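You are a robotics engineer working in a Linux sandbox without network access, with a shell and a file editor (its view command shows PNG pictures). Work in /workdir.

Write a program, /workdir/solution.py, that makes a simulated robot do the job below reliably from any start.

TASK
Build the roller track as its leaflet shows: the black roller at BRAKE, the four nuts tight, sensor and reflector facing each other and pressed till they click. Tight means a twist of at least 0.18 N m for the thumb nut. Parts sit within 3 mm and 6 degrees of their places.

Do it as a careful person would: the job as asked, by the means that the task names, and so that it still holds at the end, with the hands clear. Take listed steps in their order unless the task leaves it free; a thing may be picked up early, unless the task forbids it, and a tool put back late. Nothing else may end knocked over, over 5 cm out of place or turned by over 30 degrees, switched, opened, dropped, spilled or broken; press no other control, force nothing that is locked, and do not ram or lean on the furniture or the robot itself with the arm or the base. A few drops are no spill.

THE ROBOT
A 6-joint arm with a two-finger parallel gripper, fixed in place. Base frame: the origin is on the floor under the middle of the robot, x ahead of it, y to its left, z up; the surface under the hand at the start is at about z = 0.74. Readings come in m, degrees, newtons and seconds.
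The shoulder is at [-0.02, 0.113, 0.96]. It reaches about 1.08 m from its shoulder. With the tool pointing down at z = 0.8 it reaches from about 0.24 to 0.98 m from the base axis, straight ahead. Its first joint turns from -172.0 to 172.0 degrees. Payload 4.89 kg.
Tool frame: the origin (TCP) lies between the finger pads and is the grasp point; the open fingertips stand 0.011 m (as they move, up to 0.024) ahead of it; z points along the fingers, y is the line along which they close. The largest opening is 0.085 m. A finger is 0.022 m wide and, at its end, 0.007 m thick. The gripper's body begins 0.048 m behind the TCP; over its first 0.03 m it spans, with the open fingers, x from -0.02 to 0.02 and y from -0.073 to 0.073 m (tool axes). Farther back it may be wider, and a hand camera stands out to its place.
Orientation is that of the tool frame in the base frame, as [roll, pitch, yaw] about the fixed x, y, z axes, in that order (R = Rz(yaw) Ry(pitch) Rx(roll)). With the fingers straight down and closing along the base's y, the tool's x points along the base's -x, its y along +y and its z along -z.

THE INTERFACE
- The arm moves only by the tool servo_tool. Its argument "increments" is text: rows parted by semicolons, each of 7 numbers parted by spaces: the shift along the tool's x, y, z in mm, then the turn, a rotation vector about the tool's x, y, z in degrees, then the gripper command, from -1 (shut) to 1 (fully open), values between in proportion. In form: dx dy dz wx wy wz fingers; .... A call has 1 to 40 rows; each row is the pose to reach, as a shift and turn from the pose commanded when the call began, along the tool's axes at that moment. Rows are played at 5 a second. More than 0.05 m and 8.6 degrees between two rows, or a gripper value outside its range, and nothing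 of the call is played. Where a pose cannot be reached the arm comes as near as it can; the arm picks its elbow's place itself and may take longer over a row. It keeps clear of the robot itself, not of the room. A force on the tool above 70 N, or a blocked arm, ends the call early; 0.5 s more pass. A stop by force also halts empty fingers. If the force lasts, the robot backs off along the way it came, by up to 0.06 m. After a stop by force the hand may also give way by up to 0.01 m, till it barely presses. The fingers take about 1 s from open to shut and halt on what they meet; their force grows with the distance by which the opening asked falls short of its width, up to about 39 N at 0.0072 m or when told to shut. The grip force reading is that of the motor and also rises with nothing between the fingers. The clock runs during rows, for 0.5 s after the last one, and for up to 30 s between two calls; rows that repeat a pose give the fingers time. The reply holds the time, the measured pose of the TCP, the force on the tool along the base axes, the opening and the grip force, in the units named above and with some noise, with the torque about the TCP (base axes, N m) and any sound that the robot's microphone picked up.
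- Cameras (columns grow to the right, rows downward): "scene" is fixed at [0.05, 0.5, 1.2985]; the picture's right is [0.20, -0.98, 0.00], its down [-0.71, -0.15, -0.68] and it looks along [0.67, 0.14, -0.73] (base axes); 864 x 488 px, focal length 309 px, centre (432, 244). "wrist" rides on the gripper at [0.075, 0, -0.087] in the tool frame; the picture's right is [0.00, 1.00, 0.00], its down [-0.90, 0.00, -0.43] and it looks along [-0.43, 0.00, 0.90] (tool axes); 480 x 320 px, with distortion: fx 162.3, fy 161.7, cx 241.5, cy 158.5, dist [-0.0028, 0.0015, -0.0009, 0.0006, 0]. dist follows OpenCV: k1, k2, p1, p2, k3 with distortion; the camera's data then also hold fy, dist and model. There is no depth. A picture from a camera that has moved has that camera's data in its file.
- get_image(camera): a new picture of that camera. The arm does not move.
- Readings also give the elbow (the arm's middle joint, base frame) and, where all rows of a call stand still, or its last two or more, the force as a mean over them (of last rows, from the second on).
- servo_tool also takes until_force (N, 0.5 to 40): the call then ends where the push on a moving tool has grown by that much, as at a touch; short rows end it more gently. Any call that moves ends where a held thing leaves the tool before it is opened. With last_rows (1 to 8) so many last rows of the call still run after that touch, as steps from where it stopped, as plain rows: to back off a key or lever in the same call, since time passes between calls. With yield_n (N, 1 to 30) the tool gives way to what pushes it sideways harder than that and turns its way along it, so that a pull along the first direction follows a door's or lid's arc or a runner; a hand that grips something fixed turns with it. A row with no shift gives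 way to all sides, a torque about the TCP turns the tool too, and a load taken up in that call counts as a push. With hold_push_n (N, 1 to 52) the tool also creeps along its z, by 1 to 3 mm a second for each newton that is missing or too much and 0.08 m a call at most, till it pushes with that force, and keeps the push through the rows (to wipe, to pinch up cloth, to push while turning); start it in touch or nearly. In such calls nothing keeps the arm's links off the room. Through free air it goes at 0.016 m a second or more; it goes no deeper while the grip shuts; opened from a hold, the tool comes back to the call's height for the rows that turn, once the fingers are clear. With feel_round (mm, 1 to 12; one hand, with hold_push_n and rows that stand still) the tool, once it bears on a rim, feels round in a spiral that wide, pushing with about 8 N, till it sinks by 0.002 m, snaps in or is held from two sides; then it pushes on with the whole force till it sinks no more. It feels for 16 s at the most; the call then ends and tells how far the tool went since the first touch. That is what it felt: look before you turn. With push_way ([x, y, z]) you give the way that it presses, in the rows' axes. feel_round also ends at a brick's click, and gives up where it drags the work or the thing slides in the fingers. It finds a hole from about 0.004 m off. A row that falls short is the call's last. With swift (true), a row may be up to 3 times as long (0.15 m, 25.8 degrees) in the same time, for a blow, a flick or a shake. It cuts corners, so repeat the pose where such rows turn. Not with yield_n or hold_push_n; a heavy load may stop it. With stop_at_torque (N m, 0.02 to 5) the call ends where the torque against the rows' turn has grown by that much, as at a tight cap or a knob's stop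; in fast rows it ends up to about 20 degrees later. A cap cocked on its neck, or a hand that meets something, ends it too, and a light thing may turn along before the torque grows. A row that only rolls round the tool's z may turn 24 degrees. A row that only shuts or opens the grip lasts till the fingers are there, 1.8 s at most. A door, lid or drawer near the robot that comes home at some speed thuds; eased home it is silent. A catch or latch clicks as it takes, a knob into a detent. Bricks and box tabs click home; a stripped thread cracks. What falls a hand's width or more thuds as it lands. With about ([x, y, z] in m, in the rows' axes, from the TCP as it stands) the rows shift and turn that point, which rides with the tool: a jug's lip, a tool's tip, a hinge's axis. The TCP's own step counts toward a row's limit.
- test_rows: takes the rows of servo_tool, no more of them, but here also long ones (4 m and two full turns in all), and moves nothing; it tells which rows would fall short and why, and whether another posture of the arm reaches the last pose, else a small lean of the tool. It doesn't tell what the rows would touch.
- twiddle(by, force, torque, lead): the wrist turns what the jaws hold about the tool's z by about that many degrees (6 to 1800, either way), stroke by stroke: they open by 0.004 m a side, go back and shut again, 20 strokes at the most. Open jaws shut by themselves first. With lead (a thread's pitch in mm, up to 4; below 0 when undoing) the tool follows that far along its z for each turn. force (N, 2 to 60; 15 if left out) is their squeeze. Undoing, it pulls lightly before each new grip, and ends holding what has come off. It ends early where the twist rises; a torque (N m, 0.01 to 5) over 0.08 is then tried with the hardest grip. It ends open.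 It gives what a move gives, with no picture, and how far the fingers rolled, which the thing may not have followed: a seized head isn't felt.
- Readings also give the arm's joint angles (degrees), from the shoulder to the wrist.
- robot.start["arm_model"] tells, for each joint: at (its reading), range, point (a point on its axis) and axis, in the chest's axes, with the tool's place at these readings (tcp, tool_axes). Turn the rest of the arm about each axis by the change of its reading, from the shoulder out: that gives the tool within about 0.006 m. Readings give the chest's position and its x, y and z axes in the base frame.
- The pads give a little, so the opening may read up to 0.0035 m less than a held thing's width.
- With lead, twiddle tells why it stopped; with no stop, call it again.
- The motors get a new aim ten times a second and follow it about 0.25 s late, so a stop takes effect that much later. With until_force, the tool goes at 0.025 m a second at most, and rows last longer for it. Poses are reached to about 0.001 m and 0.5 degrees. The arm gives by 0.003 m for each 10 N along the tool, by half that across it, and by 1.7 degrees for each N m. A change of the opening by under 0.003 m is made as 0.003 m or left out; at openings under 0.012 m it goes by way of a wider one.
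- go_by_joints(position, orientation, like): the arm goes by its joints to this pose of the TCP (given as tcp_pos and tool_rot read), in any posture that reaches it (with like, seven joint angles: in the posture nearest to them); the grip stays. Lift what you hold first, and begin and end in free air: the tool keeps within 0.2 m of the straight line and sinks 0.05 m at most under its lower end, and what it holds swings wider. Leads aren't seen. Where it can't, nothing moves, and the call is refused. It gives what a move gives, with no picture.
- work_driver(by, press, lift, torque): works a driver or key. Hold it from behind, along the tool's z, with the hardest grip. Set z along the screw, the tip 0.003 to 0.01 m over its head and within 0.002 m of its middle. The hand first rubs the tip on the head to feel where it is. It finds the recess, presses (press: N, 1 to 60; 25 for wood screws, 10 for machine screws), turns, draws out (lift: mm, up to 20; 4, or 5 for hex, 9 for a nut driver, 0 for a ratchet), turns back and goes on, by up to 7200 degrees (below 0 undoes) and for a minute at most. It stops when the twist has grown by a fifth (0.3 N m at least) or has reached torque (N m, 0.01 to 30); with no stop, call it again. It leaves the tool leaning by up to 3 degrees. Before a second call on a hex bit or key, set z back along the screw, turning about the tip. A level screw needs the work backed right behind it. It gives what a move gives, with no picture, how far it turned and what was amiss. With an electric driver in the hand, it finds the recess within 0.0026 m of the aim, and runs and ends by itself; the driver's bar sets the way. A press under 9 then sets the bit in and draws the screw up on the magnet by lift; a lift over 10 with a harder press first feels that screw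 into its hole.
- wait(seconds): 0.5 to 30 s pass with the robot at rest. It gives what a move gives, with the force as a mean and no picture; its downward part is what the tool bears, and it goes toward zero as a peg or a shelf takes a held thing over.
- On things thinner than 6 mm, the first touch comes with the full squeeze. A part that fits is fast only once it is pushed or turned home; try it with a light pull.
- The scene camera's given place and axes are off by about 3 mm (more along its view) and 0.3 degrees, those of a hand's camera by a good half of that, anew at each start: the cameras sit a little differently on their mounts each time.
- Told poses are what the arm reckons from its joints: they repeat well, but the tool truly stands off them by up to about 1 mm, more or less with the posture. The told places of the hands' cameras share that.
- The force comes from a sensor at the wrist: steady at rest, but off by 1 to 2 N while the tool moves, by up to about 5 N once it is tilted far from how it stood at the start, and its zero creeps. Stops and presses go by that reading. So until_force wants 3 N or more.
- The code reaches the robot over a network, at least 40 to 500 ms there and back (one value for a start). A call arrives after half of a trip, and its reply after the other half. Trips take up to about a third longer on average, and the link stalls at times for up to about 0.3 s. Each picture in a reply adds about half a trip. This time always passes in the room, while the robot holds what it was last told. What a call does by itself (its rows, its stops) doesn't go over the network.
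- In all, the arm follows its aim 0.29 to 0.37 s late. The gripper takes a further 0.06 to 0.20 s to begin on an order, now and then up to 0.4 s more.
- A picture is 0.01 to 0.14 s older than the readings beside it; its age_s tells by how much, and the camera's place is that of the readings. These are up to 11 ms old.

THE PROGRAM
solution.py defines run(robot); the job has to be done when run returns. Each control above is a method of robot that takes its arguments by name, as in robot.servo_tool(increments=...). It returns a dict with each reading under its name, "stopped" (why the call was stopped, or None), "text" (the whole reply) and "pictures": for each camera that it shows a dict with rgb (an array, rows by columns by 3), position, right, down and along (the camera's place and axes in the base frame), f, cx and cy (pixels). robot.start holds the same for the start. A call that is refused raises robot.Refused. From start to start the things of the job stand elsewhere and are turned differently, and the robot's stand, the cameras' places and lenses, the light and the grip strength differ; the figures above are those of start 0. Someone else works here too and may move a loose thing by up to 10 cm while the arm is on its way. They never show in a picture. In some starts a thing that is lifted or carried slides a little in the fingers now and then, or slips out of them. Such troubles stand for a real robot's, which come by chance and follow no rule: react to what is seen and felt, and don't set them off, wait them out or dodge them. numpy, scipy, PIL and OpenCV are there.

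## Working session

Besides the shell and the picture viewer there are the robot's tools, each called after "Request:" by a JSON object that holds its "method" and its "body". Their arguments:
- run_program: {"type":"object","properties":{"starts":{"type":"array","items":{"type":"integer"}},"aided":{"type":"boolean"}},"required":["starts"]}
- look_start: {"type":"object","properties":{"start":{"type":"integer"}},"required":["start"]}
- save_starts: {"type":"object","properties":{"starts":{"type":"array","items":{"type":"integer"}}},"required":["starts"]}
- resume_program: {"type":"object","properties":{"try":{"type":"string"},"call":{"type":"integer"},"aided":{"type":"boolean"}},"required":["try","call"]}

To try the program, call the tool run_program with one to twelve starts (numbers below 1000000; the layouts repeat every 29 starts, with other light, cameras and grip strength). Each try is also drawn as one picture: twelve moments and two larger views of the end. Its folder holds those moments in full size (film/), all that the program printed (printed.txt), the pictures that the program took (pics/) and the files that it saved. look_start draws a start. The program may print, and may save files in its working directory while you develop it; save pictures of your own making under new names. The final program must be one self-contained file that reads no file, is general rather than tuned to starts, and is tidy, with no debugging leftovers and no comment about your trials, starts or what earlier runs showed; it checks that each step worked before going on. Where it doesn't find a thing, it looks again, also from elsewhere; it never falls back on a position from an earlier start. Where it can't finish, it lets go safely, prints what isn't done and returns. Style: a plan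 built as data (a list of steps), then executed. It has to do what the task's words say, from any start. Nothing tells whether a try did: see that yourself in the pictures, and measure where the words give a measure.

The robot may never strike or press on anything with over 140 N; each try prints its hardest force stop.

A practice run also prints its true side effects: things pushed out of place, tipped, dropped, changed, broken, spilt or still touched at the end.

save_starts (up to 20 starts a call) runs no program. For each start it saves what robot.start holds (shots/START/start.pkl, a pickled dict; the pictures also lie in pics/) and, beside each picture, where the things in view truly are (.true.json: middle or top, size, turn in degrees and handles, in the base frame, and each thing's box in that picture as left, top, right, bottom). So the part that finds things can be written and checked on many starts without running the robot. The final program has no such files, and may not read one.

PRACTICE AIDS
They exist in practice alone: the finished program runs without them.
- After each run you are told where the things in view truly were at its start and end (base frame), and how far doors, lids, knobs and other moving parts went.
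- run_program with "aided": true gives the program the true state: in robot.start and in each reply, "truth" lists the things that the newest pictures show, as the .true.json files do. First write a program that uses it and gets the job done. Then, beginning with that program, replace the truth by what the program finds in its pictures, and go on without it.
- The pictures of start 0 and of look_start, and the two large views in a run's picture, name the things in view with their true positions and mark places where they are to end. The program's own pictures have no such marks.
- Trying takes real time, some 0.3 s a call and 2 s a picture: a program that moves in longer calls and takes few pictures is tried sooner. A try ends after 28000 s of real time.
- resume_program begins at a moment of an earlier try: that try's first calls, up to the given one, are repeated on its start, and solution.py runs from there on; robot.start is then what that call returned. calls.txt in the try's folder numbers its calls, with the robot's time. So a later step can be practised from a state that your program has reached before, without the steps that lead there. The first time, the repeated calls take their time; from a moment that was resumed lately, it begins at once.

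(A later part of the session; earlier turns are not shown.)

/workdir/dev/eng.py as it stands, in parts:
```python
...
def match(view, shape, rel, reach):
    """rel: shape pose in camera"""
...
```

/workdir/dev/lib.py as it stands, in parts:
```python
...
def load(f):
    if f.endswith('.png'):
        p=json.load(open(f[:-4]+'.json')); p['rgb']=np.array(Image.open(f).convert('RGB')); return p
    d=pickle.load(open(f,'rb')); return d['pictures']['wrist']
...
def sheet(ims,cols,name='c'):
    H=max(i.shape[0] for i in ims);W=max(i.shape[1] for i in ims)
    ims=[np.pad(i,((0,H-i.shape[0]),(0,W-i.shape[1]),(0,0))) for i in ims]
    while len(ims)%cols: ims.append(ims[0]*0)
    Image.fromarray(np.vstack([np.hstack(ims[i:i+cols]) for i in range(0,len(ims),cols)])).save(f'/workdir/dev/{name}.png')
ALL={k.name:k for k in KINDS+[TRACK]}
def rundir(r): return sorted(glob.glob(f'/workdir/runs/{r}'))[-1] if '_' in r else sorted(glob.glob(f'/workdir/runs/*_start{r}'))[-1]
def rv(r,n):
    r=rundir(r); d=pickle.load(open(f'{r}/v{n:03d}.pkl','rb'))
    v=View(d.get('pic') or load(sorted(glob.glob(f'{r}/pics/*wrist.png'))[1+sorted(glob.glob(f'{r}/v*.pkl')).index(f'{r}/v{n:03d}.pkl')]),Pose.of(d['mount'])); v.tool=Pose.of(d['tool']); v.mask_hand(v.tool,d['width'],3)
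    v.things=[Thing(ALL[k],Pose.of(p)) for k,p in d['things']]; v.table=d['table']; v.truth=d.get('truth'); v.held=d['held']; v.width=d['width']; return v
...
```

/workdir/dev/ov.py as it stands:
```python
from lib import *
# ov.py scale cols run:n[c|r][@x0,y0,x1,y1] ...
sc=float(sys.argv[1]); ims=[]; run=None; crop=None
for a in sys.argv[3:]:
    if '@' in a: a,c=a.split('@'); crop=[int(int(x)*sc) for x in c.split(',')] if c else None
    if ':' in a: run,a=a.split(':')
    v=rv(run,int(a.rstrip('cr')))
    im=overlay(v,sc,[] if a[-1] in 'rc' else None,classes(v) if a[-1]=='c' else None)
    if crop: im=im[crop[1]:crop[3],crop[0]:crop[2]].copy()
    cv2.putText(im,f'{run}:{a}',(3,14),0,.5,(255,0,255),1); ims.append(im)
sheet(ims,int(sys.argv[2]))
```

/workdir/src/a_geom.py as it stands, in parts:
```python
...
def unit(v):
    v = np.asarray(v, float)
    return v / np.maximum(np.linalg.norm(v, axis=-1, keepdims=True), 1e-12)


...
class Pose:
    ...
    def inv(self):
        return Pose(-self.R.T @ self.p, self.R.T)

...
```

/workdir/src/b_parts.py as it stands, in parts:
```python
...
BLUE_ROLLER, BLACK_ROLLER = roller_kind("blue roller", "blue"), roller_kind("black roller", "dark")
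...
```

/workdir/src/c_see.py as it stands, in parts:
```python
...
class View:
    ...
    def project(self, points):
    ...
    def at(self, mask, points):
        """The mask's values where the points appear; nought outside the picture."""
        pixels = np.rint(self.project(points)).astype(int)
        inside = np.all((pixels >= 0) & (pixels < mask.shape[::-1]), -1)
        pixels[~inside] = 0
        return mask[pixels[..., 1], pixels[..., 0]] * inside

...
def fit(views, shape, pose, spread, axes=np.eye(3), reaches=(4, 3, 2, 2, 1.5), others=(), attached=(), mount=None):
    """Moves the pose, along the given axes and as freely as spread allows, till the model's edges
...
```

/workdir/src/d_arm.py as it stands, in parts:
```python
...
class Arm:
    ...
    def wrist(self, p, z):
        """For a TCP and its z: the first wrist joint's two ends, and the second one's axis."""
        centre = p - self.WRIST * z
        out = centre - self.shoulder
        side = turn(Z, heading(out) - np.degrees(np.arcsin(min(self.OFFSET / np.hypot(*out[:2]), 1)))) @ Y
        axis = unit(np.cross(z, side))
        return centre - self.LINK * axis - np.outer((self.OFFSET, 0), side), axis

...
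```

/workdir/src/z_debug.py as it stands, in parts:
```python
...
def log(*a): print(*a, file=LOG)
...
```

```bash
cd /workdir && cat > dev/lg.py <<'E'
import sys,re,glob
# lg.py run  from to (call numbers) | T before after (around troubles) 
r=sys.argv[1]; r=sorted(glob.glob('/workdir/runs/'+(r if '_' in r else '*_start'+r)))[-1]
L=[l.rstrip() for l in open(r+'/log.txt') if not l.startswith('        err') or '-e' in sys.argv]
def short(l):
    l=l.replace("{'until_force': ","{uf").replace('servo','s').replace('the commanded pose is now the measured one','').replace('stopped in row','stop').replace('  ',' ')
    return re.sub(r'(\.\d)\d',r'\1',l)[:330] if l.lstrip().startswith('#') else l[:330]
if sys.argv[2]=='T':
    b,a=int(sys.argv[3]),int(sys.argv[4]); T=[i for i,l in enumerate(L) if l.startswith('!!')][:int(sys.argv[5]) if len(sys.argv)>5 and sys.argv[5][0]!='-' else 99]
    idx=sorted({j for i in T for j in range(max(0,i-b),min(len(L),i+a+1))})
    for k,j in enumerate(idx):
        if k and idx[k-1]!=j-1: print('...')
        print(short(L[j]))
else:
    n=0
    for l in L:
        m=re.match(r'\s+#(\d+)',l)
        if m: n=int(m.group(1))
        if int(sys.argv[2])<=n<=int(sys.argv[3]): print(short(l))
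E
for s in 1 4 5; do echo "--- $s"; python3 dev/lg.py $s T 0 0 1 >/dev/null; grep -n -B14 "go home" runs/010_start$s/log.txt | grep -v "   err" | cut -d- -f2- | cut -c1-420; done; python3 dev/lg.py 3 T 4 8 1
```

```text
--- 1
   #55 picture
  held 0.74 0.87 [0.05 0.31 -0.21 0.00 0.06 0.09]
  frame 0.89 [552.89 651.47 -46.45]
   #56 t108 servo  4 p [-97.96 -3.15 86.04] F [ 0.3  0.5 -0.5] w 29.1 
   #57 t109 servo  3 p [-97.59 -3.78 83.14] F [ 0.4  0.4 -0.5] w 29.1 
   #58 t110 servo  2 p [-97.52 -3.85 79.74] F [ 0.6  0.3 -0.7] w 29.1 
   #59 t112 servo {'until_force': 6} 16 p [-98.93 -4.03 73.14] F [-0.2 -0.2  0.5] w 29.1 stopped in row 8: touch
   #60 t118 servo {'hold_push_n': 15, 'feel_round': 4, 'push_way': [np.float64(0.10973431109104526), np.float64(-0.1417675912214835), np.float64(0.9837989281599325)]} 5 p [-98.24 -3.30 67.14] F [0.6 0.5 0.7] w 29.1 the tool went since the first touch: [0.0003, 0.0, -0.0053]|stopped in row 5: it sank and bears again, or is held from two sides; the commanded pose is now the measured one
   #61 t119 servo {'until_force': 6} 7 p [-98.40 -2.60 66.54] F [ 0.5 -0.1  1.7] w 29.1 stopped in row 4: touch
125:!! TROUBLE the blue roller doesn't go home
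--- 4
   #72 picture
  held 0.8 0.79 [0.15 0.16 -0.16 0.00 0.08 0.15]
  frame 0.81 [692.40 509.91 -47.52]
   #73 t153 servo  4 p [-52.67 -4.37 85.01] F [ 0.3 -1.3 -0.3] w 29.1 
   #74 t155 servo  3 p [-52.25 -4.35 81.01] F [-0.2 -1.  -0.6] w 29.1 
   #75 t156 servo  2 p [-52.40 -4.22 78.91] F [ 0.  -1.  -0.9] w 29.1 
   #76 t159 servo {'until_force': 6} 16 p [-52.64 -5.22 71.51] F [-0.1 -0.9  1.8] w 29.1 stopped in row 9: touch
   #77 t167 servo {'hold_push_n': 15, 'feel_round': 4, 'push_way': [np.float64(0.23344536385590542), np.float64(-0.13700811968308163), np.float64(0.962669225245666)]} 5 p [-52.35 -5.35 65.31] F [ 1.   1.9 -0.3] w 29.1 the tool went since the first touch: [-0.0001, -0.0001, -0.0055]|stopped in row 5: it sank and bears again, or is held from two sides; the commanded pose is now the measured one
   #78 t169 servo {'until_force': 6} 7 p [-52.37 -4.92 65.21] F [-0.5 -0.7  1.3] w 29.1 stopped in row 4: touch
164:!! TROUBLE the blue roller doesn't go home
--- 5
   #142 picture
  held 0.76 0.92 [0.13 0.02 -0.23 -0.00 -0.46 -0.05]
  frame 0.83 [569.64 521.42 -44.04]
   #143 t258 servo  4 p [131.86 -1.06 82.66] F [-0.5 -1.1 -0.8] w 29.1 
   #144 t259 servo  3 p [131.86 -1.48 79.26] F [-0.2 -0.6 -0.6] w 29.1 
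   #145 t260 servo  2 p [131.02 -0.62 76.96] F [-0.8 -0.9 -1.1] w 29.1 
   #146 t263 servo {'until_force': 6} 16 p [131.15 -1.47 62.26] F [-1.8 -1.3 -0.5] w 29.1 stopped in row 13: touch
   #147 t281 servo {'hold_push_n': 15, 'feel_round': 4, 'push_way': [np.float64(0.027921638723568884), np.float64(-0.13739095847586147), np.float64(0.9901232784962057)]} 5 p [130.33 -3.93 61.16] F [-9.3 -7.9  6.8] w 29.1 the tool went since the first touch: [-0.0023, -0.0013, -0.001]
   #148 t282 servo {'until_force': 6} 6 p [130.19 -3.93 61.16] F [-1.1 -0.1 -0.9] w 29.1 stopped in row 4: touch
332:!! TROUBLE the blue roller doesn't go home
  #75 t141 s {uf6} 10 p [-298.6 -61.4 45.3] F [ 0.4 0.8 -0.5] w 42.5
  #76 t143 s {uf6} 8 p [-297.6 -60.8 32.6] F [-0.2 0.3 -0.2] w 42.5
  #77 t144 s 1 p [-297.6 -60.8 32.7] F [ 0.1 0.7 -0.4] w 29.2
  #78 t146 s 8 p [-298.1 -61.2 76.0] F [-0.1 -0. -0.5] w 0.0 stop 7: the held thing left the tool; 
!! TROUBLE stop 7: the held thing left the tool; 
 recover
  #79 t148 s 1 p [-298.1 -61.4 75.7] F [ 0.1 0.2 -0.6] w 5.9
  #80 t150 s 10 p [-298.1 -61.4 146.3] F [ 0.  0.5 -0.4] w 5.9
  #81 t153 s 6 p [-276.4 1.3 211.0] F [-0.2 0.3 -0.6] w 84.7
  #82 picture
 observe 0.2s 13 new: blue roller[295 66 17]0.88(0.87, 0.89, 1.0) gone:
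== mount blue roller 3
 route 1.1s blue roller [295. 66. 17.] None
```

```bash
cd /workdir && python3 dev/lg.py 1 42 55 | cut -c1-200; cd dev; python3 ov.py 2.6 3 1:55@140,40,340,260 4:72 5:142
```

```text
  #42 t82 s {uf6} 16 p [-146.0 -0.6 60.0] F [-0.7 -0.4 0.2] w 29.1 stop 16: touch
  #43 t83 s 1 p [-146.0 -0.6 60.0] F [-0.1 0.2 0.5] w 35.2
  #44 t86 s 9 p [-146.0 2.0 130.3] F [0.1 0.3 0.1] w 35.2
 check black roller at BRAKE
  #45 picture
 frame 0.9 [553.00 651.38 -46.42]
 checked 0.8 0.96 [0.35 -0.33 -0.49]
== mount blue roller 1
 route 0.1s blue roller [266. 79. 17.] [(8, -21, 0.0), (11, 6, 0.0)]
 take
  #46 t90 s 17 p [262.9 99.4 100.4] F [ 0.4 -0.1 -0.1] w 42.4
  #47 picture
 observe 0.1s 15 new: gone:
  #48 t92 s 4 p [262.4 101.1 77.0] F [-0.  0.1 0.1] w 42.4
  #49 t95 s {uf6} 10 p [261.8 105.8 45.2] F [ 0.4 -0.1 0.1] w 42.4
  #50 t97 s {uf6} 8 p [262.4 108.3 33.0] F [0.3 0.1 0.5] w 42.4
  #51 t99 s 1 p [262.4 108.3 33.1] F [0.2 0.1 0.2] w 29.1
  #52 t101 s 8 p [261.5 103.1 81.8] F [-0.2 0.2 -1.1] w 29.1
  #53 picture
 held 0.91 0.85 [-1.99 -0.03 1.25 -0.00 -1.52 -0.18]
 insert blue roller 1
  #54 t106 s 18 p [-97.5 -4.2 92.4] F [ 0.5 -0.1 -0.2] w 29.1
  #55 picture
 held 0.74 0.87 [0.05 0.31 -0.21 0.00 0.06 0.09]
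 frame 0.89 [552.89 651.47 -46.45]
```

View /workdir/dev/c.png

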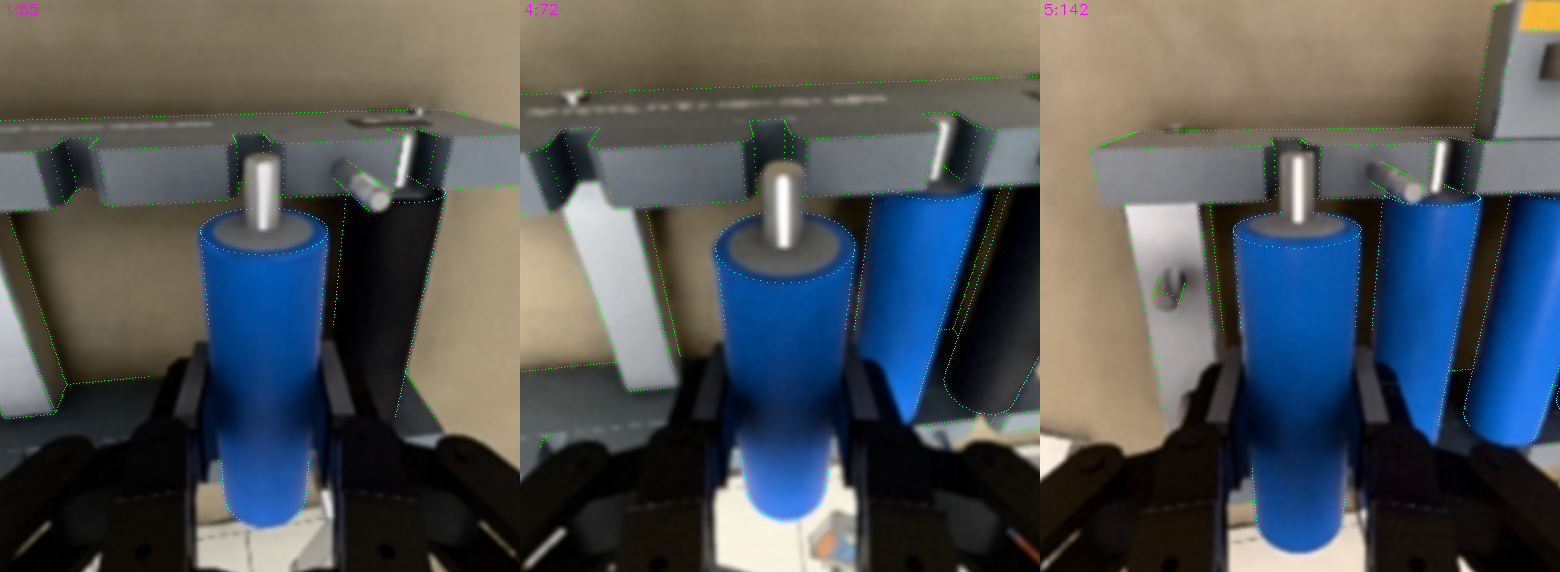

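```bash
cd /workdir && cat > solution.py <<'E'
import pickle
def run(robot):
    for c in ("wrist","scene"):
        d=robot.get_image(camera=c); pickle.dump(d,open(c+".pkl","wb"))
    print([ (t['name'],t['centre'],t['yaw'],t['tilt'],t['foot_top_z']) for t in d['truth'] if 'roller' in t['name'] and t['centre'][2]>0.77])
    print(robot.start['text'])
E
```

```text
(no output)
```

Request:
{"method": "resume_program", "body": {"try": "010_start1", "call": 61, "aided": true}}

```text
start 1: the program ran to its end; ended at 120 s after 2 calls; force stops 0; side effects: rt roller is still touched; picture: runs/011_start1/film.png
truly, at the start (base frame, m): track frame middle [0.576, 0.683, 0.784], turned -47.0 degrees; black brake roller middle [0.268, 0.886, 0.761], turned -7.0 degrees; blue roller middle [0.149, 0.9, 0.761], turned -7.0 degrees; blue roller middle [0.209, 0.893, 0.761], turned -7.0 degrees; blue roller middle [0.328, 0.879, 0.761], turned -7.0 degrees; blue roller middle [0.813, 0.538, 0.761], turned -42.0 degrees; blue roller middle [0.857, 0.498, 0.761], turned -42.0 degrees; blue roller middle [0.902, 0.458, 0.761], turned -42.0 degrees; guide rail middle [0.4, 0.513, 0.748], turned -44.0 degrees; guide rail middle [0.464, 0.542, 0.748], turned 128.0 degrees; end stop middle [0.524, 0.356, 0.758], turned -66.0 degrees; thumb nut middle [0.28, 0.705, 0.747], turned -65.0 degrees; thumb nut middle [0.644, 0.349, 0.747], turned -66.0 degrees; thumb nut middle [0.244, 0.646, 0.747], turned 127.0 degrees; thumb nut middle [0.77, 0.354, 0.747], turned 84.0 degrees; light sensor middle [0.694, 0.396, 0.751], turned 25.0 degrees
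truly, at the end (base frame, m): track frame middle [0.553, 0.652, 0.784], turned -46.0 degrees; black brake roller middle [0.452, 0.757, 0.787], turned -46.0 degrees; blue roller middle [0.149, 0.9, 0.761], turned -7.0 degrees; blue roller middle [0.209, 0.893, 0.761], turned -7.0 degrees; blue roller middle [0.328, 0.879, 0.761], turned -7.0 degrees; blue roller middle [0.483, 0.723, 0.795], turned -46.0 degrees; blue roller middle [0.858, 0.498, 0.761], turned -42.0 degrees; blue roller middle [0.902, 0.458, 0.761], turned -42.0 degrees; guide rail middle [0.4, 0.513, 0.748], turned -44.0 degrees; guide rail middle [0.464, 0.542, 0.748], turned 128.0 degrees; end stop middle [0.524, 0.356, 0.758], turned -66.0 degrees; thumb nut middle [0.28, 0.705, 0.747], turned -65.0 degrees; thumb nut middle [0.644, 0.349, 0.747], turned -66.0 degrees; thumb nut middle [0.244, 0.646, 0.747], turned 127.0 degrees; thumb nut middle [0.77, 0.354, 0.747], turned 84.0 degrees; light sensor middle [0.694, 0.396, 0.751], turned 25.0 degrees
[('black brake roller', [0.452, 0.757, 0.787], -46.0, 90, [0.769, 0.805]), ('blue roller', [0.483, 0.723, 0.795], -46.0, 83, [0.771, 0.818])]
clock: 119.4
tcp_pos: [0.483, 0.7208, 0.8058]
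tool_rot: [172.3, 6.0, -138.2]
force: [0.3, -0.4, 1.7]
ft_torque: [0.09, -0.04, 0.0]
grip_width: 0.0291
grasp_force: 33.7
joint angles: [48.3, 53.8, 0.0, 63.3, 123.9, 83.0, 6.5]
elbow: [0.283, 0.261, 1.2108]
joints allow a turn about the tool's z of: [160.0, -180.0]
chest position: [-0.0001, -0.0002, 0.9601]
chest axes: [[1.0, 0.0, 0.0], [0.0, 1.0, 0.0], [0.0, 0.0, 1.0]]
stopped in row 4: the force on the tool changed by as much as was asked; the commanded pose now lies on the row's line, as far along as the tool got
```

```bash
cd /workdir && rm -f dev/c.png && ls runs/011_start1 && python3 - <<'E'
import pickle,json,numpy as np,cv2
from PIL import Image
w=pickle.load(open('/workdir/runs/011_start1/wrist.pkl','rb'))['pictures']['wrist']['rgb']
d=pickle.load(open('/workdir/runs/011_start1/scene.pkl','rb')); p=d['pictures']['scene']; s=p['rgb']
q=np.array([p['right'],p['down'],p['along']])@(np.array([.483,.723,.80])-p['position']); u,v=int(p['cx']+p['f']*q[0]/q[2]),int(p['cy']+p['f']*q[1]/q[2])
a=cv2.resize(w[30:290,120:360],None,fx=2.5,fy=2.5,interpolation=cv2.INTER_CUBIC)
b=cv2.resize(s[max(v-65,0):v+65,max(u-70,0):u+70],(700,650),interpolation=cv2.INTER_CUBIC)
Image.fromarray(np.hstack([a,b])).save('/workdir/dev/c.png')
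E
```

```text
calls.txt
film
film.png
pics
printed.txt
scene.pkl
solution.py
wrist.pkl
```

View /workdir/dev/c.png

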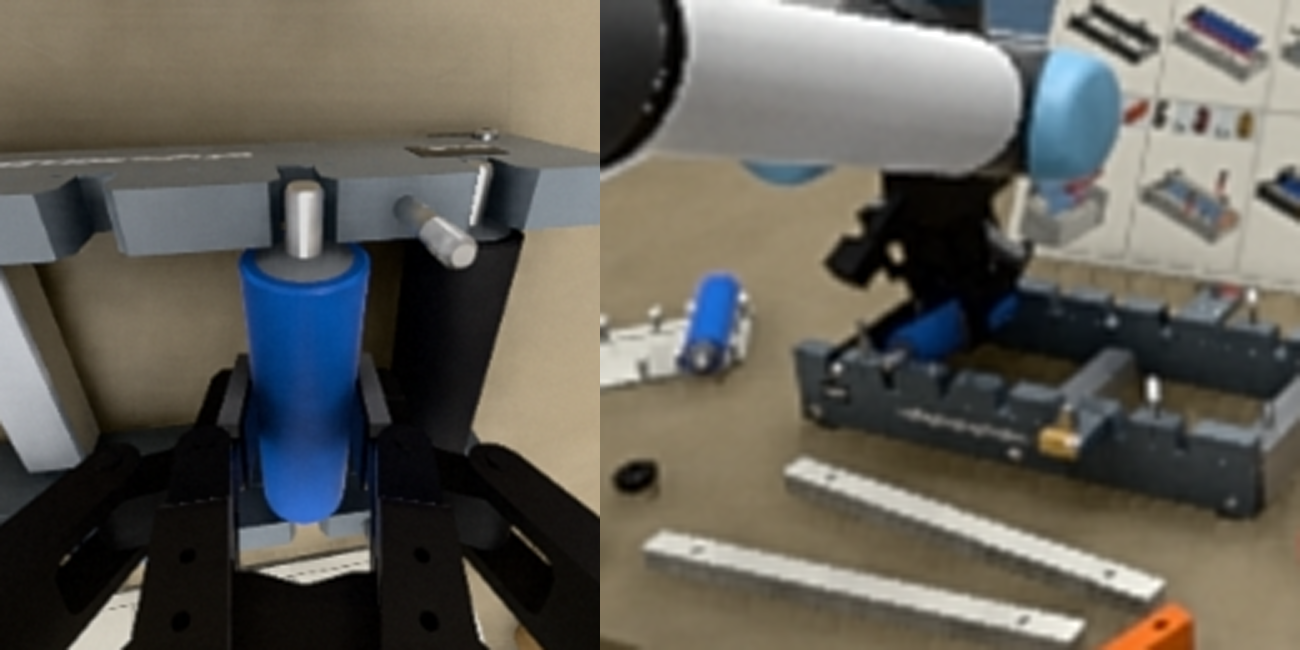

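```bash
cd /workdir/dev && rm -f c.png && cat > t8.py <<'E'
from lib import *
# rectify the near end of a held roller onto the plane through its axis that faces the camera, and its end face
def strip(v,pose,y0,y1,k=14):
    e=pose.inv(v.eye.p); s=np.sign(e[1]); n=unit(e*(1,0,1)); u=np.cross(Y,n)
    a,b=np.meshgrid(np.arange(-18*k,18*k)/k,np.arange(y1*k,y0*k,-1)/k)
    px=v.project(pose(a[...,None]*u+s*b[...,None]*Y)).astype(np.float32)
    im=cv2.remap(v.rgb,px,None,cv2.INTER_CUBIC).clip(0,255); im=(255*(im/255)**0.6).astype(np.uint8)
    for i in range(-15,16,5):
        for j in range(-70,71,2):
            x,y=int((i+18)*k),int((y1-j)*k)
            if 0<=y<im.shape[0]-1: im[y:y+2,x:x+2]=(0,255,0) if j%10 else (255,0,0)
    cv2.putText(im,f'eye {abs(e[1]):.0f} {np.hypot(e[0],e[2]):.0f}',(3,14),0,.5,(255,0,255),1)
    return im
best=[]
for run in ('010_start0','010_start2','010_start5'):
    for f in sorted(glob.glob(rundir(run)+'/v*.pkl'))[10:60]:
        v=rv(run,int(f[-7:-4]))
        for t in v.things:
            if t.kind is BLUE_ROLLER and t.pose.p[2]<v.table+25:
                e=t.pose.inv(v.eye.p); end=t.pose((0,np.sign(e[1])*50,0))
                if abs(abs(e[1])-50)<14 and v.at(v.free,end[None])[0]: best.append((np.hypot(e[0],e[2])+5*abs(abs(e[1])-50),run,f[-7:-4],v,t))
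best.sort(key=lambda b:b[0]); print([b[:3] for b in best[:5]])
ims=[strip(b[3],fit([b[3]],BLUE_ROLLER.shape,b[4].pose,(3,3,.3,0,0,3))[0],38,70) for b in best[:2]]
v=rv('010_start0',int(sorted(glob.glob(rundir('010_start0')+'/v*.pkl'))[11][-7:-4])); print(v.held); ims.append(strip(v,v.things[-1].pose,38,70))
sheet(ims,3)
E
python3 t8.py
```

```text
[(np.float64(459.4627282947028), '010_start5', '054'), (np.float64(471.0561158327568), '010_start5', '071'), (np.float64(532.9207374254186), '010_start5', '054')]
True
```

View /workdir/dev/c.png

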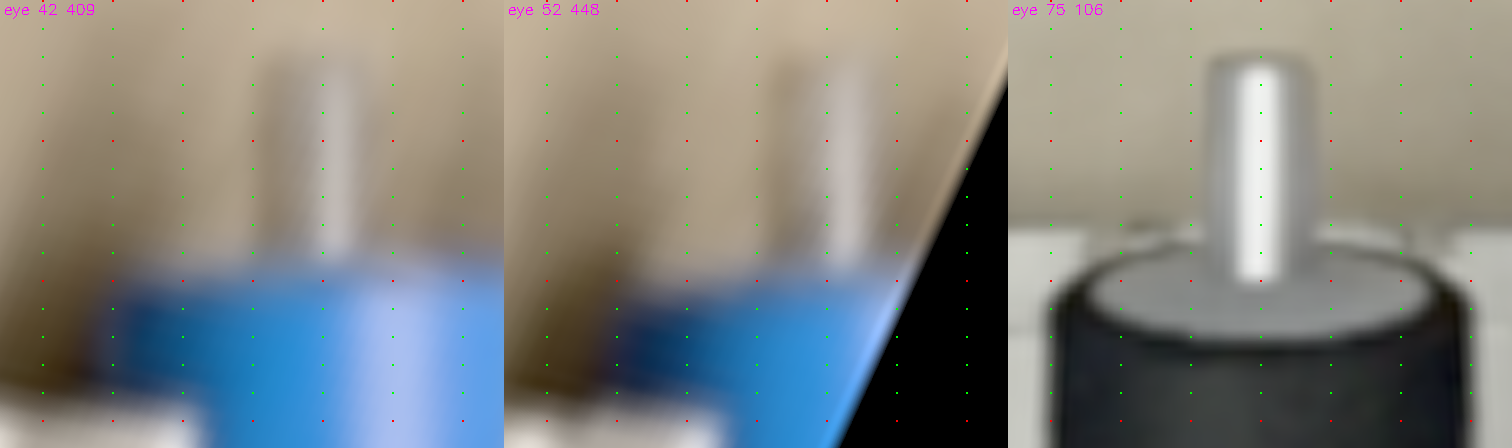

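```bash
cd /workdir && ls && wc -l src/* && cat src/a_geom.py src/b_parts.py
```

```text
dev
pics
runs
shots
solution.py
src
start0
  172 src/a_geom.py
  194 src/b_parts.py
  306 src/c_see.py
   97 src/d_arm.py
  103 src/e_bench.py
  387 src/f_job.py
   64 src/z_debug.py
 1323 total
"""Builds the roller track of the leaflet: rollers, rails, nuts, end stop, reflector and sensor.

Lengths are in mm and angles in degrees. Things are found by their colour in the hand camera's
pictures and measured by fitting the edges of their models to the edges seen.
"""
from dataclasses import dataclass, field
from functools import cache
from heapq import heappop, heappush
from itertools import count, product

import cv2
import numpy as np
from scipy.optimize import minimize
from scipy.spatial import cKDTree
from scipy.spatial.transform import Rotation

X, Y, Z = np.eye(3)
TABLE_HEIGHT = 740.0


class Trouble(Exception):
    """Something didn't work; the step may be tried again."""


# ---------------------------------------------------------------------------------------------
# Geometry
# ---------------------------------------------------------------------------------------------

def turn(axis, degrees):
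    return cv2.Rodrigues(np.radians(degrees) * np.asarray(axis, float))[0]


def unit(v):
    v = np.asarray(v, float)
    return v / np.maximum(np.linalg.norm(v, axis=-1, keepdims=True), 1e-12)


def heading(v):
    return np.degrees(np.arctan2(v[1], v[0]))


def angle(a, b):
    return np.degrees(np.arccos(np.clip(unit(a) @ unit(b), -1, 1)))


def wrap(degrees):
    return (degrees + 180) % 360 - 180


def down(azimuth):
    """The tool pointing down, with its x (the camera's side) toward this azimuth."""
    return turn(Z, azimuth) @ np.diag([1.0, -1.0, -1.0])


class Pose:
    """A position p and a rotation R. Calling it carries points out of its own axes."""

    def __init__(self, p=(0, 0, 0), R=np.eye(3)):
        self.p, self.R = np.array(p, float), np.array(R, float)

    def __call__(self, points):
        return np.asarray(points, float) @ self.R.T + self.p

    def __mul__(self, other):
        return Pose(self(other.p), self.R @ other.R)

    def __add__(self, shift):
        return Pose(self.p + shift, self.R)

    @property
    def inv(self):
        return Pose(-self.R.T @ self.p, self.R.T)

    @property
    def six(self):
        """Shift and rotation vector."""
        return np.r_[self.p, Rotation.from_matrix(self.R).as_rotvec(degrees=True)]

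    @staticmethod
    def of(six):
        return Pose(six[:3], turn(six[3:], 1))

    def moved(self, six, axes=np.eye(3)):
        """Shifted along the given axes, and turned about them where it stands."""
        return Pose(self.p + axes @ six[:3], turn(axes @ six[3:], 1) @ self.R)


class Shape:
    """Convex solids, which hide and obstruct, and points on the edges that a camera can see."""

    SPACING = 1.5

    def __init__(self):
        self.solids, self.corners, self.rods, self.lines = [], [], [], []

    def line(self, a, b, face1, face2):
        a, b = np.asarray(a, float), np.asarray(b, float)
        n = max(1, round(np.linalg.norm(b - a) / self.SPACING))
        points = a + np.outer((np.arange(n) + 0.5) / n, b - a)
        self.lines.append(np.hstack([points, np.tile(np.r_[unit(b - a), face1, face2], (n, 1))]))
        return self

    def prism(self, outline, low, high, at=Pose(), solid=True, edges=True):
        """A counter-clockwise outline drawn out along z."""
        flat = np.c_[np.asarray(outline, float), np.zeros(len(outline))]
        sides = unit(np.cross(np.roll(flat, -1, 0) - flat, Z)) @ at.R.T
        bottom, top, up = at(flat + low * Z), at(flat + high * Z), at.R[:, 2]
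        if solid:
            normals = np.vstack([sides, up, -up])
            self.solids.append((normals, np.sum(normals * np.vstack([bottom, top[0], bottom[0]]), 1)))
            self.corners.append(np.vstack([bottom, top]))
        for i in range(len(flat) if edges else 0):
            self.line(bottom[i - 1], bottom[i], sides[i - 1], -up)
            self.line(top[i - 1], top[i], sides[i - 1], up)
            self.line(bottom[i], top[i], sides[i - 1], sides[i])
        return self

    def box(self, xs, ys, zs, **how):
        (x0, x1), (y0, y1) = sorted(xs), sorted(ys)
        return self.prism([(x0, y0), (x1, y0), (x1, y1), (x0, y1)], *zs, **how)

    def ring(self, radius, z, facing, at=Pose(), rim=False):
        """The mouth of a hole in a face, or the rim of a rod."""
        a = np.linspace(0, 2 * np.pi, max(12, round(2 * np.pi * radius / self.SPACING)), endpoint=False)
        out = np.c_[np.cos(a), np.sin(a), 0 * a]
        face = np.tile(facing * Z, (len(a), 1))
        directions = [np.cross(Z, out), face, out if rim else face]
        self.lines.append(np.hstack([at(radius * out + z * Z)] + [v @ at.R.T for v in directions]))
        return self

    def rod(self, radius, low, high, at=Pose(), rims=(-1, 1), edges=True):
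        a = np.linspace(0, 2 * np.pi, 16, endpoint=False)
        self.prism(radius * np.c_[np.cos(a), np.sin(a)], low, high, at, edges=False)
        if edges:
            heights = np.arange(low + self.SPACING / 2, high, self.SPACING)
            self.rods.append((at(np.outer(heights, Z)), at.R[:, 2], radius))
            for facing in rims:
                self.ring(radius, high if facing > 0 else low, facing, at, rim=True)
        return self

    def edges(self, eye):
        """Points on the edges that face the eye, and the edges' directions there."""
        rows = np.vstack(self.lines)
        sight = eye - rows[:, :3]
        rows = rows[(np.sum(sight * rows[:, 6:9], 1) > 0) | (np.sum(sight * rows[:, 9:], 1) > 0)]
        points, along = [rows[:, :3]], [rows[:, 3:6]]
        for middles, axis, radius in self.rods:
            out = eye - middles[0]
            out = out - axis * (out @ axis)
            c = min(radius / max(np.linalg.norm(out), 1e-6), 0.99)
            for side in (-1, 1):
                across = side * np.sqrt(1 - c * c) * np.cross(axis, unit(out))
                points.append(middles + radius * (c * unit(out) + across))
                along.append(np.tile(axis, (len(middles), 1)))
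        return np.vstack(points), np.vstack(along)

    def hides(self, eye, points, margin=-0.15):
        hidden = np.zeros(len(points), bool)
        for normals, offsets in self.solids:
            rate = normals @ (points - eye).T
            t = (offsets + margin - normals @ eye)[:, None] / np.where(np.abs(rate) < 1e-9, 1e-9, rate)
            enters, leaves = np.where(rate < 0, t, 0).max(0), np.where(rate >= 0, t, 1).min(0)
            hidden |= np.maximum(enters, 0) < np.minimum(leaves, 1)
        return hidden

    def distance(self, points):
        """How near the nearest of the points comes, up to 90 mm; below 0 inside."""
        corners = np.vstack(self.corners)
        points = points[np.all((points > corners.min(0) - 90) & (points < corners.max(0) + 90), 1)]
        return min((normals @ points.T - offsets[:, None]).max(0).min(initial=90) for normals, offsets in self.solids)


# ---------------------------------------------------------------------------------------------
# The parts. The frame's origin is on the table under its middle; its x points to the end stop
# and its y to the red bracket. A part's origin is its middle, with the axes it has when mounted.
# ---------------------------------------------------------------------------------------------

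SLOTS = [-146 + 46 * k for k in range(7)]          # the first is the one marked BRAKE
STUDS = list(product((-123, 107), (-60, 60)))
STUD_TOP, RAIL_TOP, PLATE_TOP = 88, 76, 60
PEG_X, PEG_Y, PEG_TOP = 61, 86, 74
PIN_X, PIN_TOP = 168, 64
ALONG_Y = Pose(R=turn(X, -90))
ON_TABLE = (30, 30, 0, 0, 0, 20)                   # how far a pose may be off, axis by axis
RELEASE = 6                                        # how much wider the fingers open at a seat
FINGERTIP = 23.7                                   # ahead of the TCP, with the fingers nearly shut


def frame_shape():
    shape = Shape()
    outline = [(-180, 4), (180, 4), (180, PLATE_TOP)]
    for x in SLOTS[::-1]:
        outline += [(x + 7.4, PLATE_TOP), (x + 4.5, 57), (x + 4.5, 43),
                    (x - 4.5, 43), (x - 4.5, 57), (x - 7.4, PLATE_TOP)]
    outline.append((-180, PLATE_TOP))
    for side in (-1, 1):
        plate = sorted((53 * side, 67 * side))
        shape.prism(outline, *plate, at=Pose(R=turn(X, 90)), solid=False)
        shape.box((-180, 180), plate, (4, 43), edges=False)
        for tooth in zip([-180] + [x + 4.5 for x in SLOTS], [x - 4.5 for x in SLOTS] + [180]):
            shape.box(tooth, plate, (42, PLATE_TOP - 1), edges=False)
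        shape.rod(3.8, 44, PIN_TOP - 1, Pose((PIN_X, 25 * side, 0)), rims=(1,))
        shape.box((PEG_X - 13.2, PEG_X + 13.2), (67 * side, 100 * side), (48.3, PLATE_TOP))
        shape.box((PEG_X - 4, PEG_X + 4), (PEG_Y * side - 4, PEG_Y * side + 4), (PLATE_TOP, PEG_TOP), edges=False)
        shape.line((PEG_X - 12, 93 * side, PLATE_TOP), (PEG_X + 12, 93 * side, PLATE_TOP), Z, Z)
    for x, y in STUDS:
        shape.rod(2.8, PLATE_TOP, STUD_TOP - 1.5, Pose((x, y, 0)), rims=(1,))
    for x, top in ((-165.2, 23), (0, 23.8), (PIN_X, 43.8)):
        shape.box((x - 10.9, x + 10.9), (-53, 53), (4, top))
    return shape


def drilled_bar(half, radius, holes):
    shape = Shape().box(*[(-h, h) for h in half])
    for hole, facing in product(holes, (-1, 1)):
        shape.ring(radius, facing * half[2], facing, Pose((*hole, 0)))
    return shape


@dataclass
class Grasp:
    tool: Pose          # in the part's axes
    width: float
    cost: float = 0.0


def grasp(contact, approach, closing, past, width, cost=0.0):
    """The pads meet the part round the contact point; the fingertips reach so far past it."""
    approach = unit(approach)
    axes = np.c_[np.cross(closing, approach), closing, approach]
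    return Grasp(Pose(np.asarray(contact, float) - (FINGERTIP - past) * approach, axes), width, cost)


def turning_grasps(half, closing, width, middle=(0, 0, 0)):
    """Grasps of a block over each face and slanting over each edge round the closing axis."""
    a, b = [axis for axis in (X, Y, Z) if not axis @ closing]
    found = []
    for sign_a, sign_b, slant, side in product((-1, 1), (-1, 1), (0, 35, 45, 55, 90), (-1, 1)):
        c, s = np.cos(np.radians(slant)), np.sin(np.radians(slant))
        inset = min(a @ half, b @ half, 11)
        contact = middle + sign_a * a * (a @ half - inset) * (slant < 90) + sign_b * b * (b @ half - inset) * (slant > 0)
        rooms = [(2 * (axis @ half) - inset - 2.5 - 11 * across) / ahead
                 for axis, ahead, across in ((a, c, s), (b, s, c)) if ahead > 0.1]
        found.append(grasp(contact, -sign_a * c * a - sign_b * s * b, side * closing, min(*rooms, 7), width))
    return found


@dataclass(eq=False)
class Kind:
    name: str
    colour: str
    shape: Shape
    rests: list = None              # the ways it can lie on the table, as poses over the table
    symmetries: list = None
    grasps: list = None             # those with which it can be mounted
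    turning: list = field(default_factory=list)     # those with which it can be turned over
    marks: np.ndarray = None        # point and normal of each mm² that lacks its colour
    margin: float = 5.0             # between finger and part before the fingers shut
    clarity: float = 0.78           # the share of its edges that shows in a good picture
    spread: tuple = ON_TABLE
    play: tuple = (2, 1, 1, 0.1, 2, 0.5)            # how far it may be off in the fingers


def resting(shape, *rotations):
    return [Pose(-Z * (np.vstack(shape.corners) @ R.T)[:, 2].min(), R) for R in rotations]


def spins(axis, angles):
    return [Pose(R=turn(axis, a)) for a in angles]


def roller_kind(name, colour):
    shape = Shape().rod(15, -50, 50, ALONG_Y).rod(3, -66, 66, ALONG_Y, edges=False)
    grasps = [grasp((0, -shift, 0), turn(X, lean) @ -Z, X, past, 30, cost=(10 - past) + shift / 2)
              for lean in (0, -8, -15, -21, -27, 10) for past, shift in ((10, 0), (7, 0), (7, 6))]
    symmetries = [a * b for a in spins(Z, (0, 180)) for b in spins(Y, (0, -8, 8, -15, 15))]
    return Kind(name, colour, shape, [Pose(20 * Z)], symmetries, grasps, margin=6,
                spread=(30, 30, 3, 0, 0, 20))


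def rail_kind():
    shape = drilled_bar((150, 8, 8), 3.4, [(-115, 0), (115, 0)])
    grasps = [grasp((x, 0, 0), -Z, -Y, 5, 16, cost) for x, cost in ((18, 0), (35, 8))]
    return Kind("guide rail", "white", shape, resting(shape, np.eye(3)), spins(Z, (0, 180)), grasps)


def nut_kind():
    shape = Shape().rod(12.9, -2, 7.2).rod(7, -7.4, -1, edges=False).ring(3, 7.2, 1)
    grasps = [grasp((0, 0, 2.5), turn(Y, lean) @ -Z, Y, 6.5 - abs(lean) / 8, 26) for lean in (0, 10, -10, 20, -20)]
    return Kind("thumb nut", "dark", shape, resting(shape, np.eye(3)), spins(Z, range(0, 360, 15)),
                grasps[:1], grasps[1:], clarity=0.6, play=(2, 0.5, 0.6, 0, 0, 0))


def stop_kind():
    half = np.array([9, 40, 18])
    shape = drilled_bar(half, 4.4, [(0, -25), (0, 25)])
    grasps = [grasp((0, 0, 6), turn(X, lean) @ -Z, X, 8, 18) for lean in (0, -10, -20, 10, 20)]
    return Kind("end stop", "orange", shape, resting(shape, np.eye(3)), spins(Z, (0, 180)), grasps)


def optic_kind(name, colour, window):
    """Sensor and reflector: a block with a socket below, an arrow on top and a window toward y."""
    half = np.array([11, 9, 22])
    shape = Shape().box(*[(-h, h) for h in half])
    arrow = [(-6.5, -5.6, 22), (6.5, -5.6, 22), (0, 6.2, 22)]
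    for i in range(3):
        shape.line(arrow[i - 1], arrow[i], Z, Z)
    if window == "lens":
        shape.rod(8, 8, 13, Pose((0, 0, 11)) * ALONG_Y, edges=False)
    else:
        shape.box((-9, 9), (8, 11.5), (0, 20), edges=False)
    depth = np.vstack(shape.corners)[:, 1].max()
    grid = list(product(np.arange(-7.5, 8), repeat=2))
    marks = [(x, y, 22, *Z) for x, y in grid if y > -5 and abs(x) < (5 - y) * 0.55]
    marks += [(x, depth, z + 11, *Y) for x, z in grid if np.hypot(x, z) < 7]
    rests = resting(shape, np.eye(3), *[turn(X, 90) @ turn(Z, a) for a in (0, 90, 180, 270)], turn(X, 180))
    grasps = [grasp((0, 0, 11), -Z, side * X, 11, 22) for side in (-1, 1)]
    turning = (turning_grasps(half, X, 22) + turning_grasps(half, Y, 9 + depth, (0, (depth - 9) / 2, 0)))
    return Kind(name, colour, shape, rests, [Pose()], grasps, turning, np.array(marks), margin=7)


SEAM = np.array([(*side * half * axis + along * np.cross(Z, axis) - 6 * Z, *side * axis)
                 for axis, half in ((X, 11), (Y, 9)) for side in (-1, 1) for along in range(-7, 8)])
FRAME = frame_shape()
BLUE_ROLLER, BLACK_ROLLER = roller_kind("blue roller", "blue"), roller_kind("black roller", "dark")
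RAIL, NUT, END_STOP = rail_kind(), nut_kind(), stop_kind()
SENSOR, REFLECTOR = optic_kind("sensor", "yellow", "lens"), optic_kind("reflector", "red", "mirror")
TRACK = Kind("frame", "grey", FRAME)
CRADLE = Kind("cradle", "grey", Shape().box((-25, 25), (-48, 48), (-20, 0)))
LEAFLET = Kind("leaflet", "white", Shape().prism([(135, 0), (260, 0), (260, 300), (215, 300)], -215, 215,
                                                 Pose(R=np.c_[Y, Z, X])))
ROLLERS = [BLUE_ROLLER, BLACK_ROLLER]
KINDS = [*ROLLERS, RAIL, NUT, END_STOP, SENSOR, REFLECTOR]


@dataclass(eq=False)
class Thing:
    kind: Kind
    pose: Pose
    score: float = 0.0
    seen_from: float = np.inf
    sure: bool = False              # whether it is known which way round it lies


def hand_boxes(opening):
    """Boxes round fingers, links, body, wrist and camera: (xs, ys, zs) in the tool's axes."""
    h = opening / 2
    tip = FINGERTIP - 57.2 * (1 - np.sqrt(1 - (opening / 114.3 - 0.11) ** 2))
    boxes = []
    for side in (-1, 1):
        boxes += [((-11, 11), (side * h, side * (h + 7)), (tip - 38, tip)),
                  ((-13, 13), (side * (h + 2), side * (h + 11)), (tip - 46, tip - 16)),
                  ((-13, 13), (side * h, side * (h + 28)), (tip - 56, tip - 44))]
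    wide = 58 + opening / 6
    return boxes + [((-20, 20), (-wide, wide), (-80, -52)), ((-40, 40), (-45, 45), (-150, -70)),
                    ((-55, 55), (-55, 55), (-290, -150)), ((55, 100), (-22, 22), (-120, -74))]


@cache
def hand_points(opening):
    """Points spread through the hand, in the tool's axes."""
    grids = [np.meshgrid(*[np.linspace(*span, 2 + int(abs(span[1] - span[0]) / (7 if i < 6 else 20))) for span in box])
             for i, box in enumerate(hand_boxes(opening))]
    return np.vstack([np.stack(grid, -1).reshape(-1, 3) for grid in grids])
```

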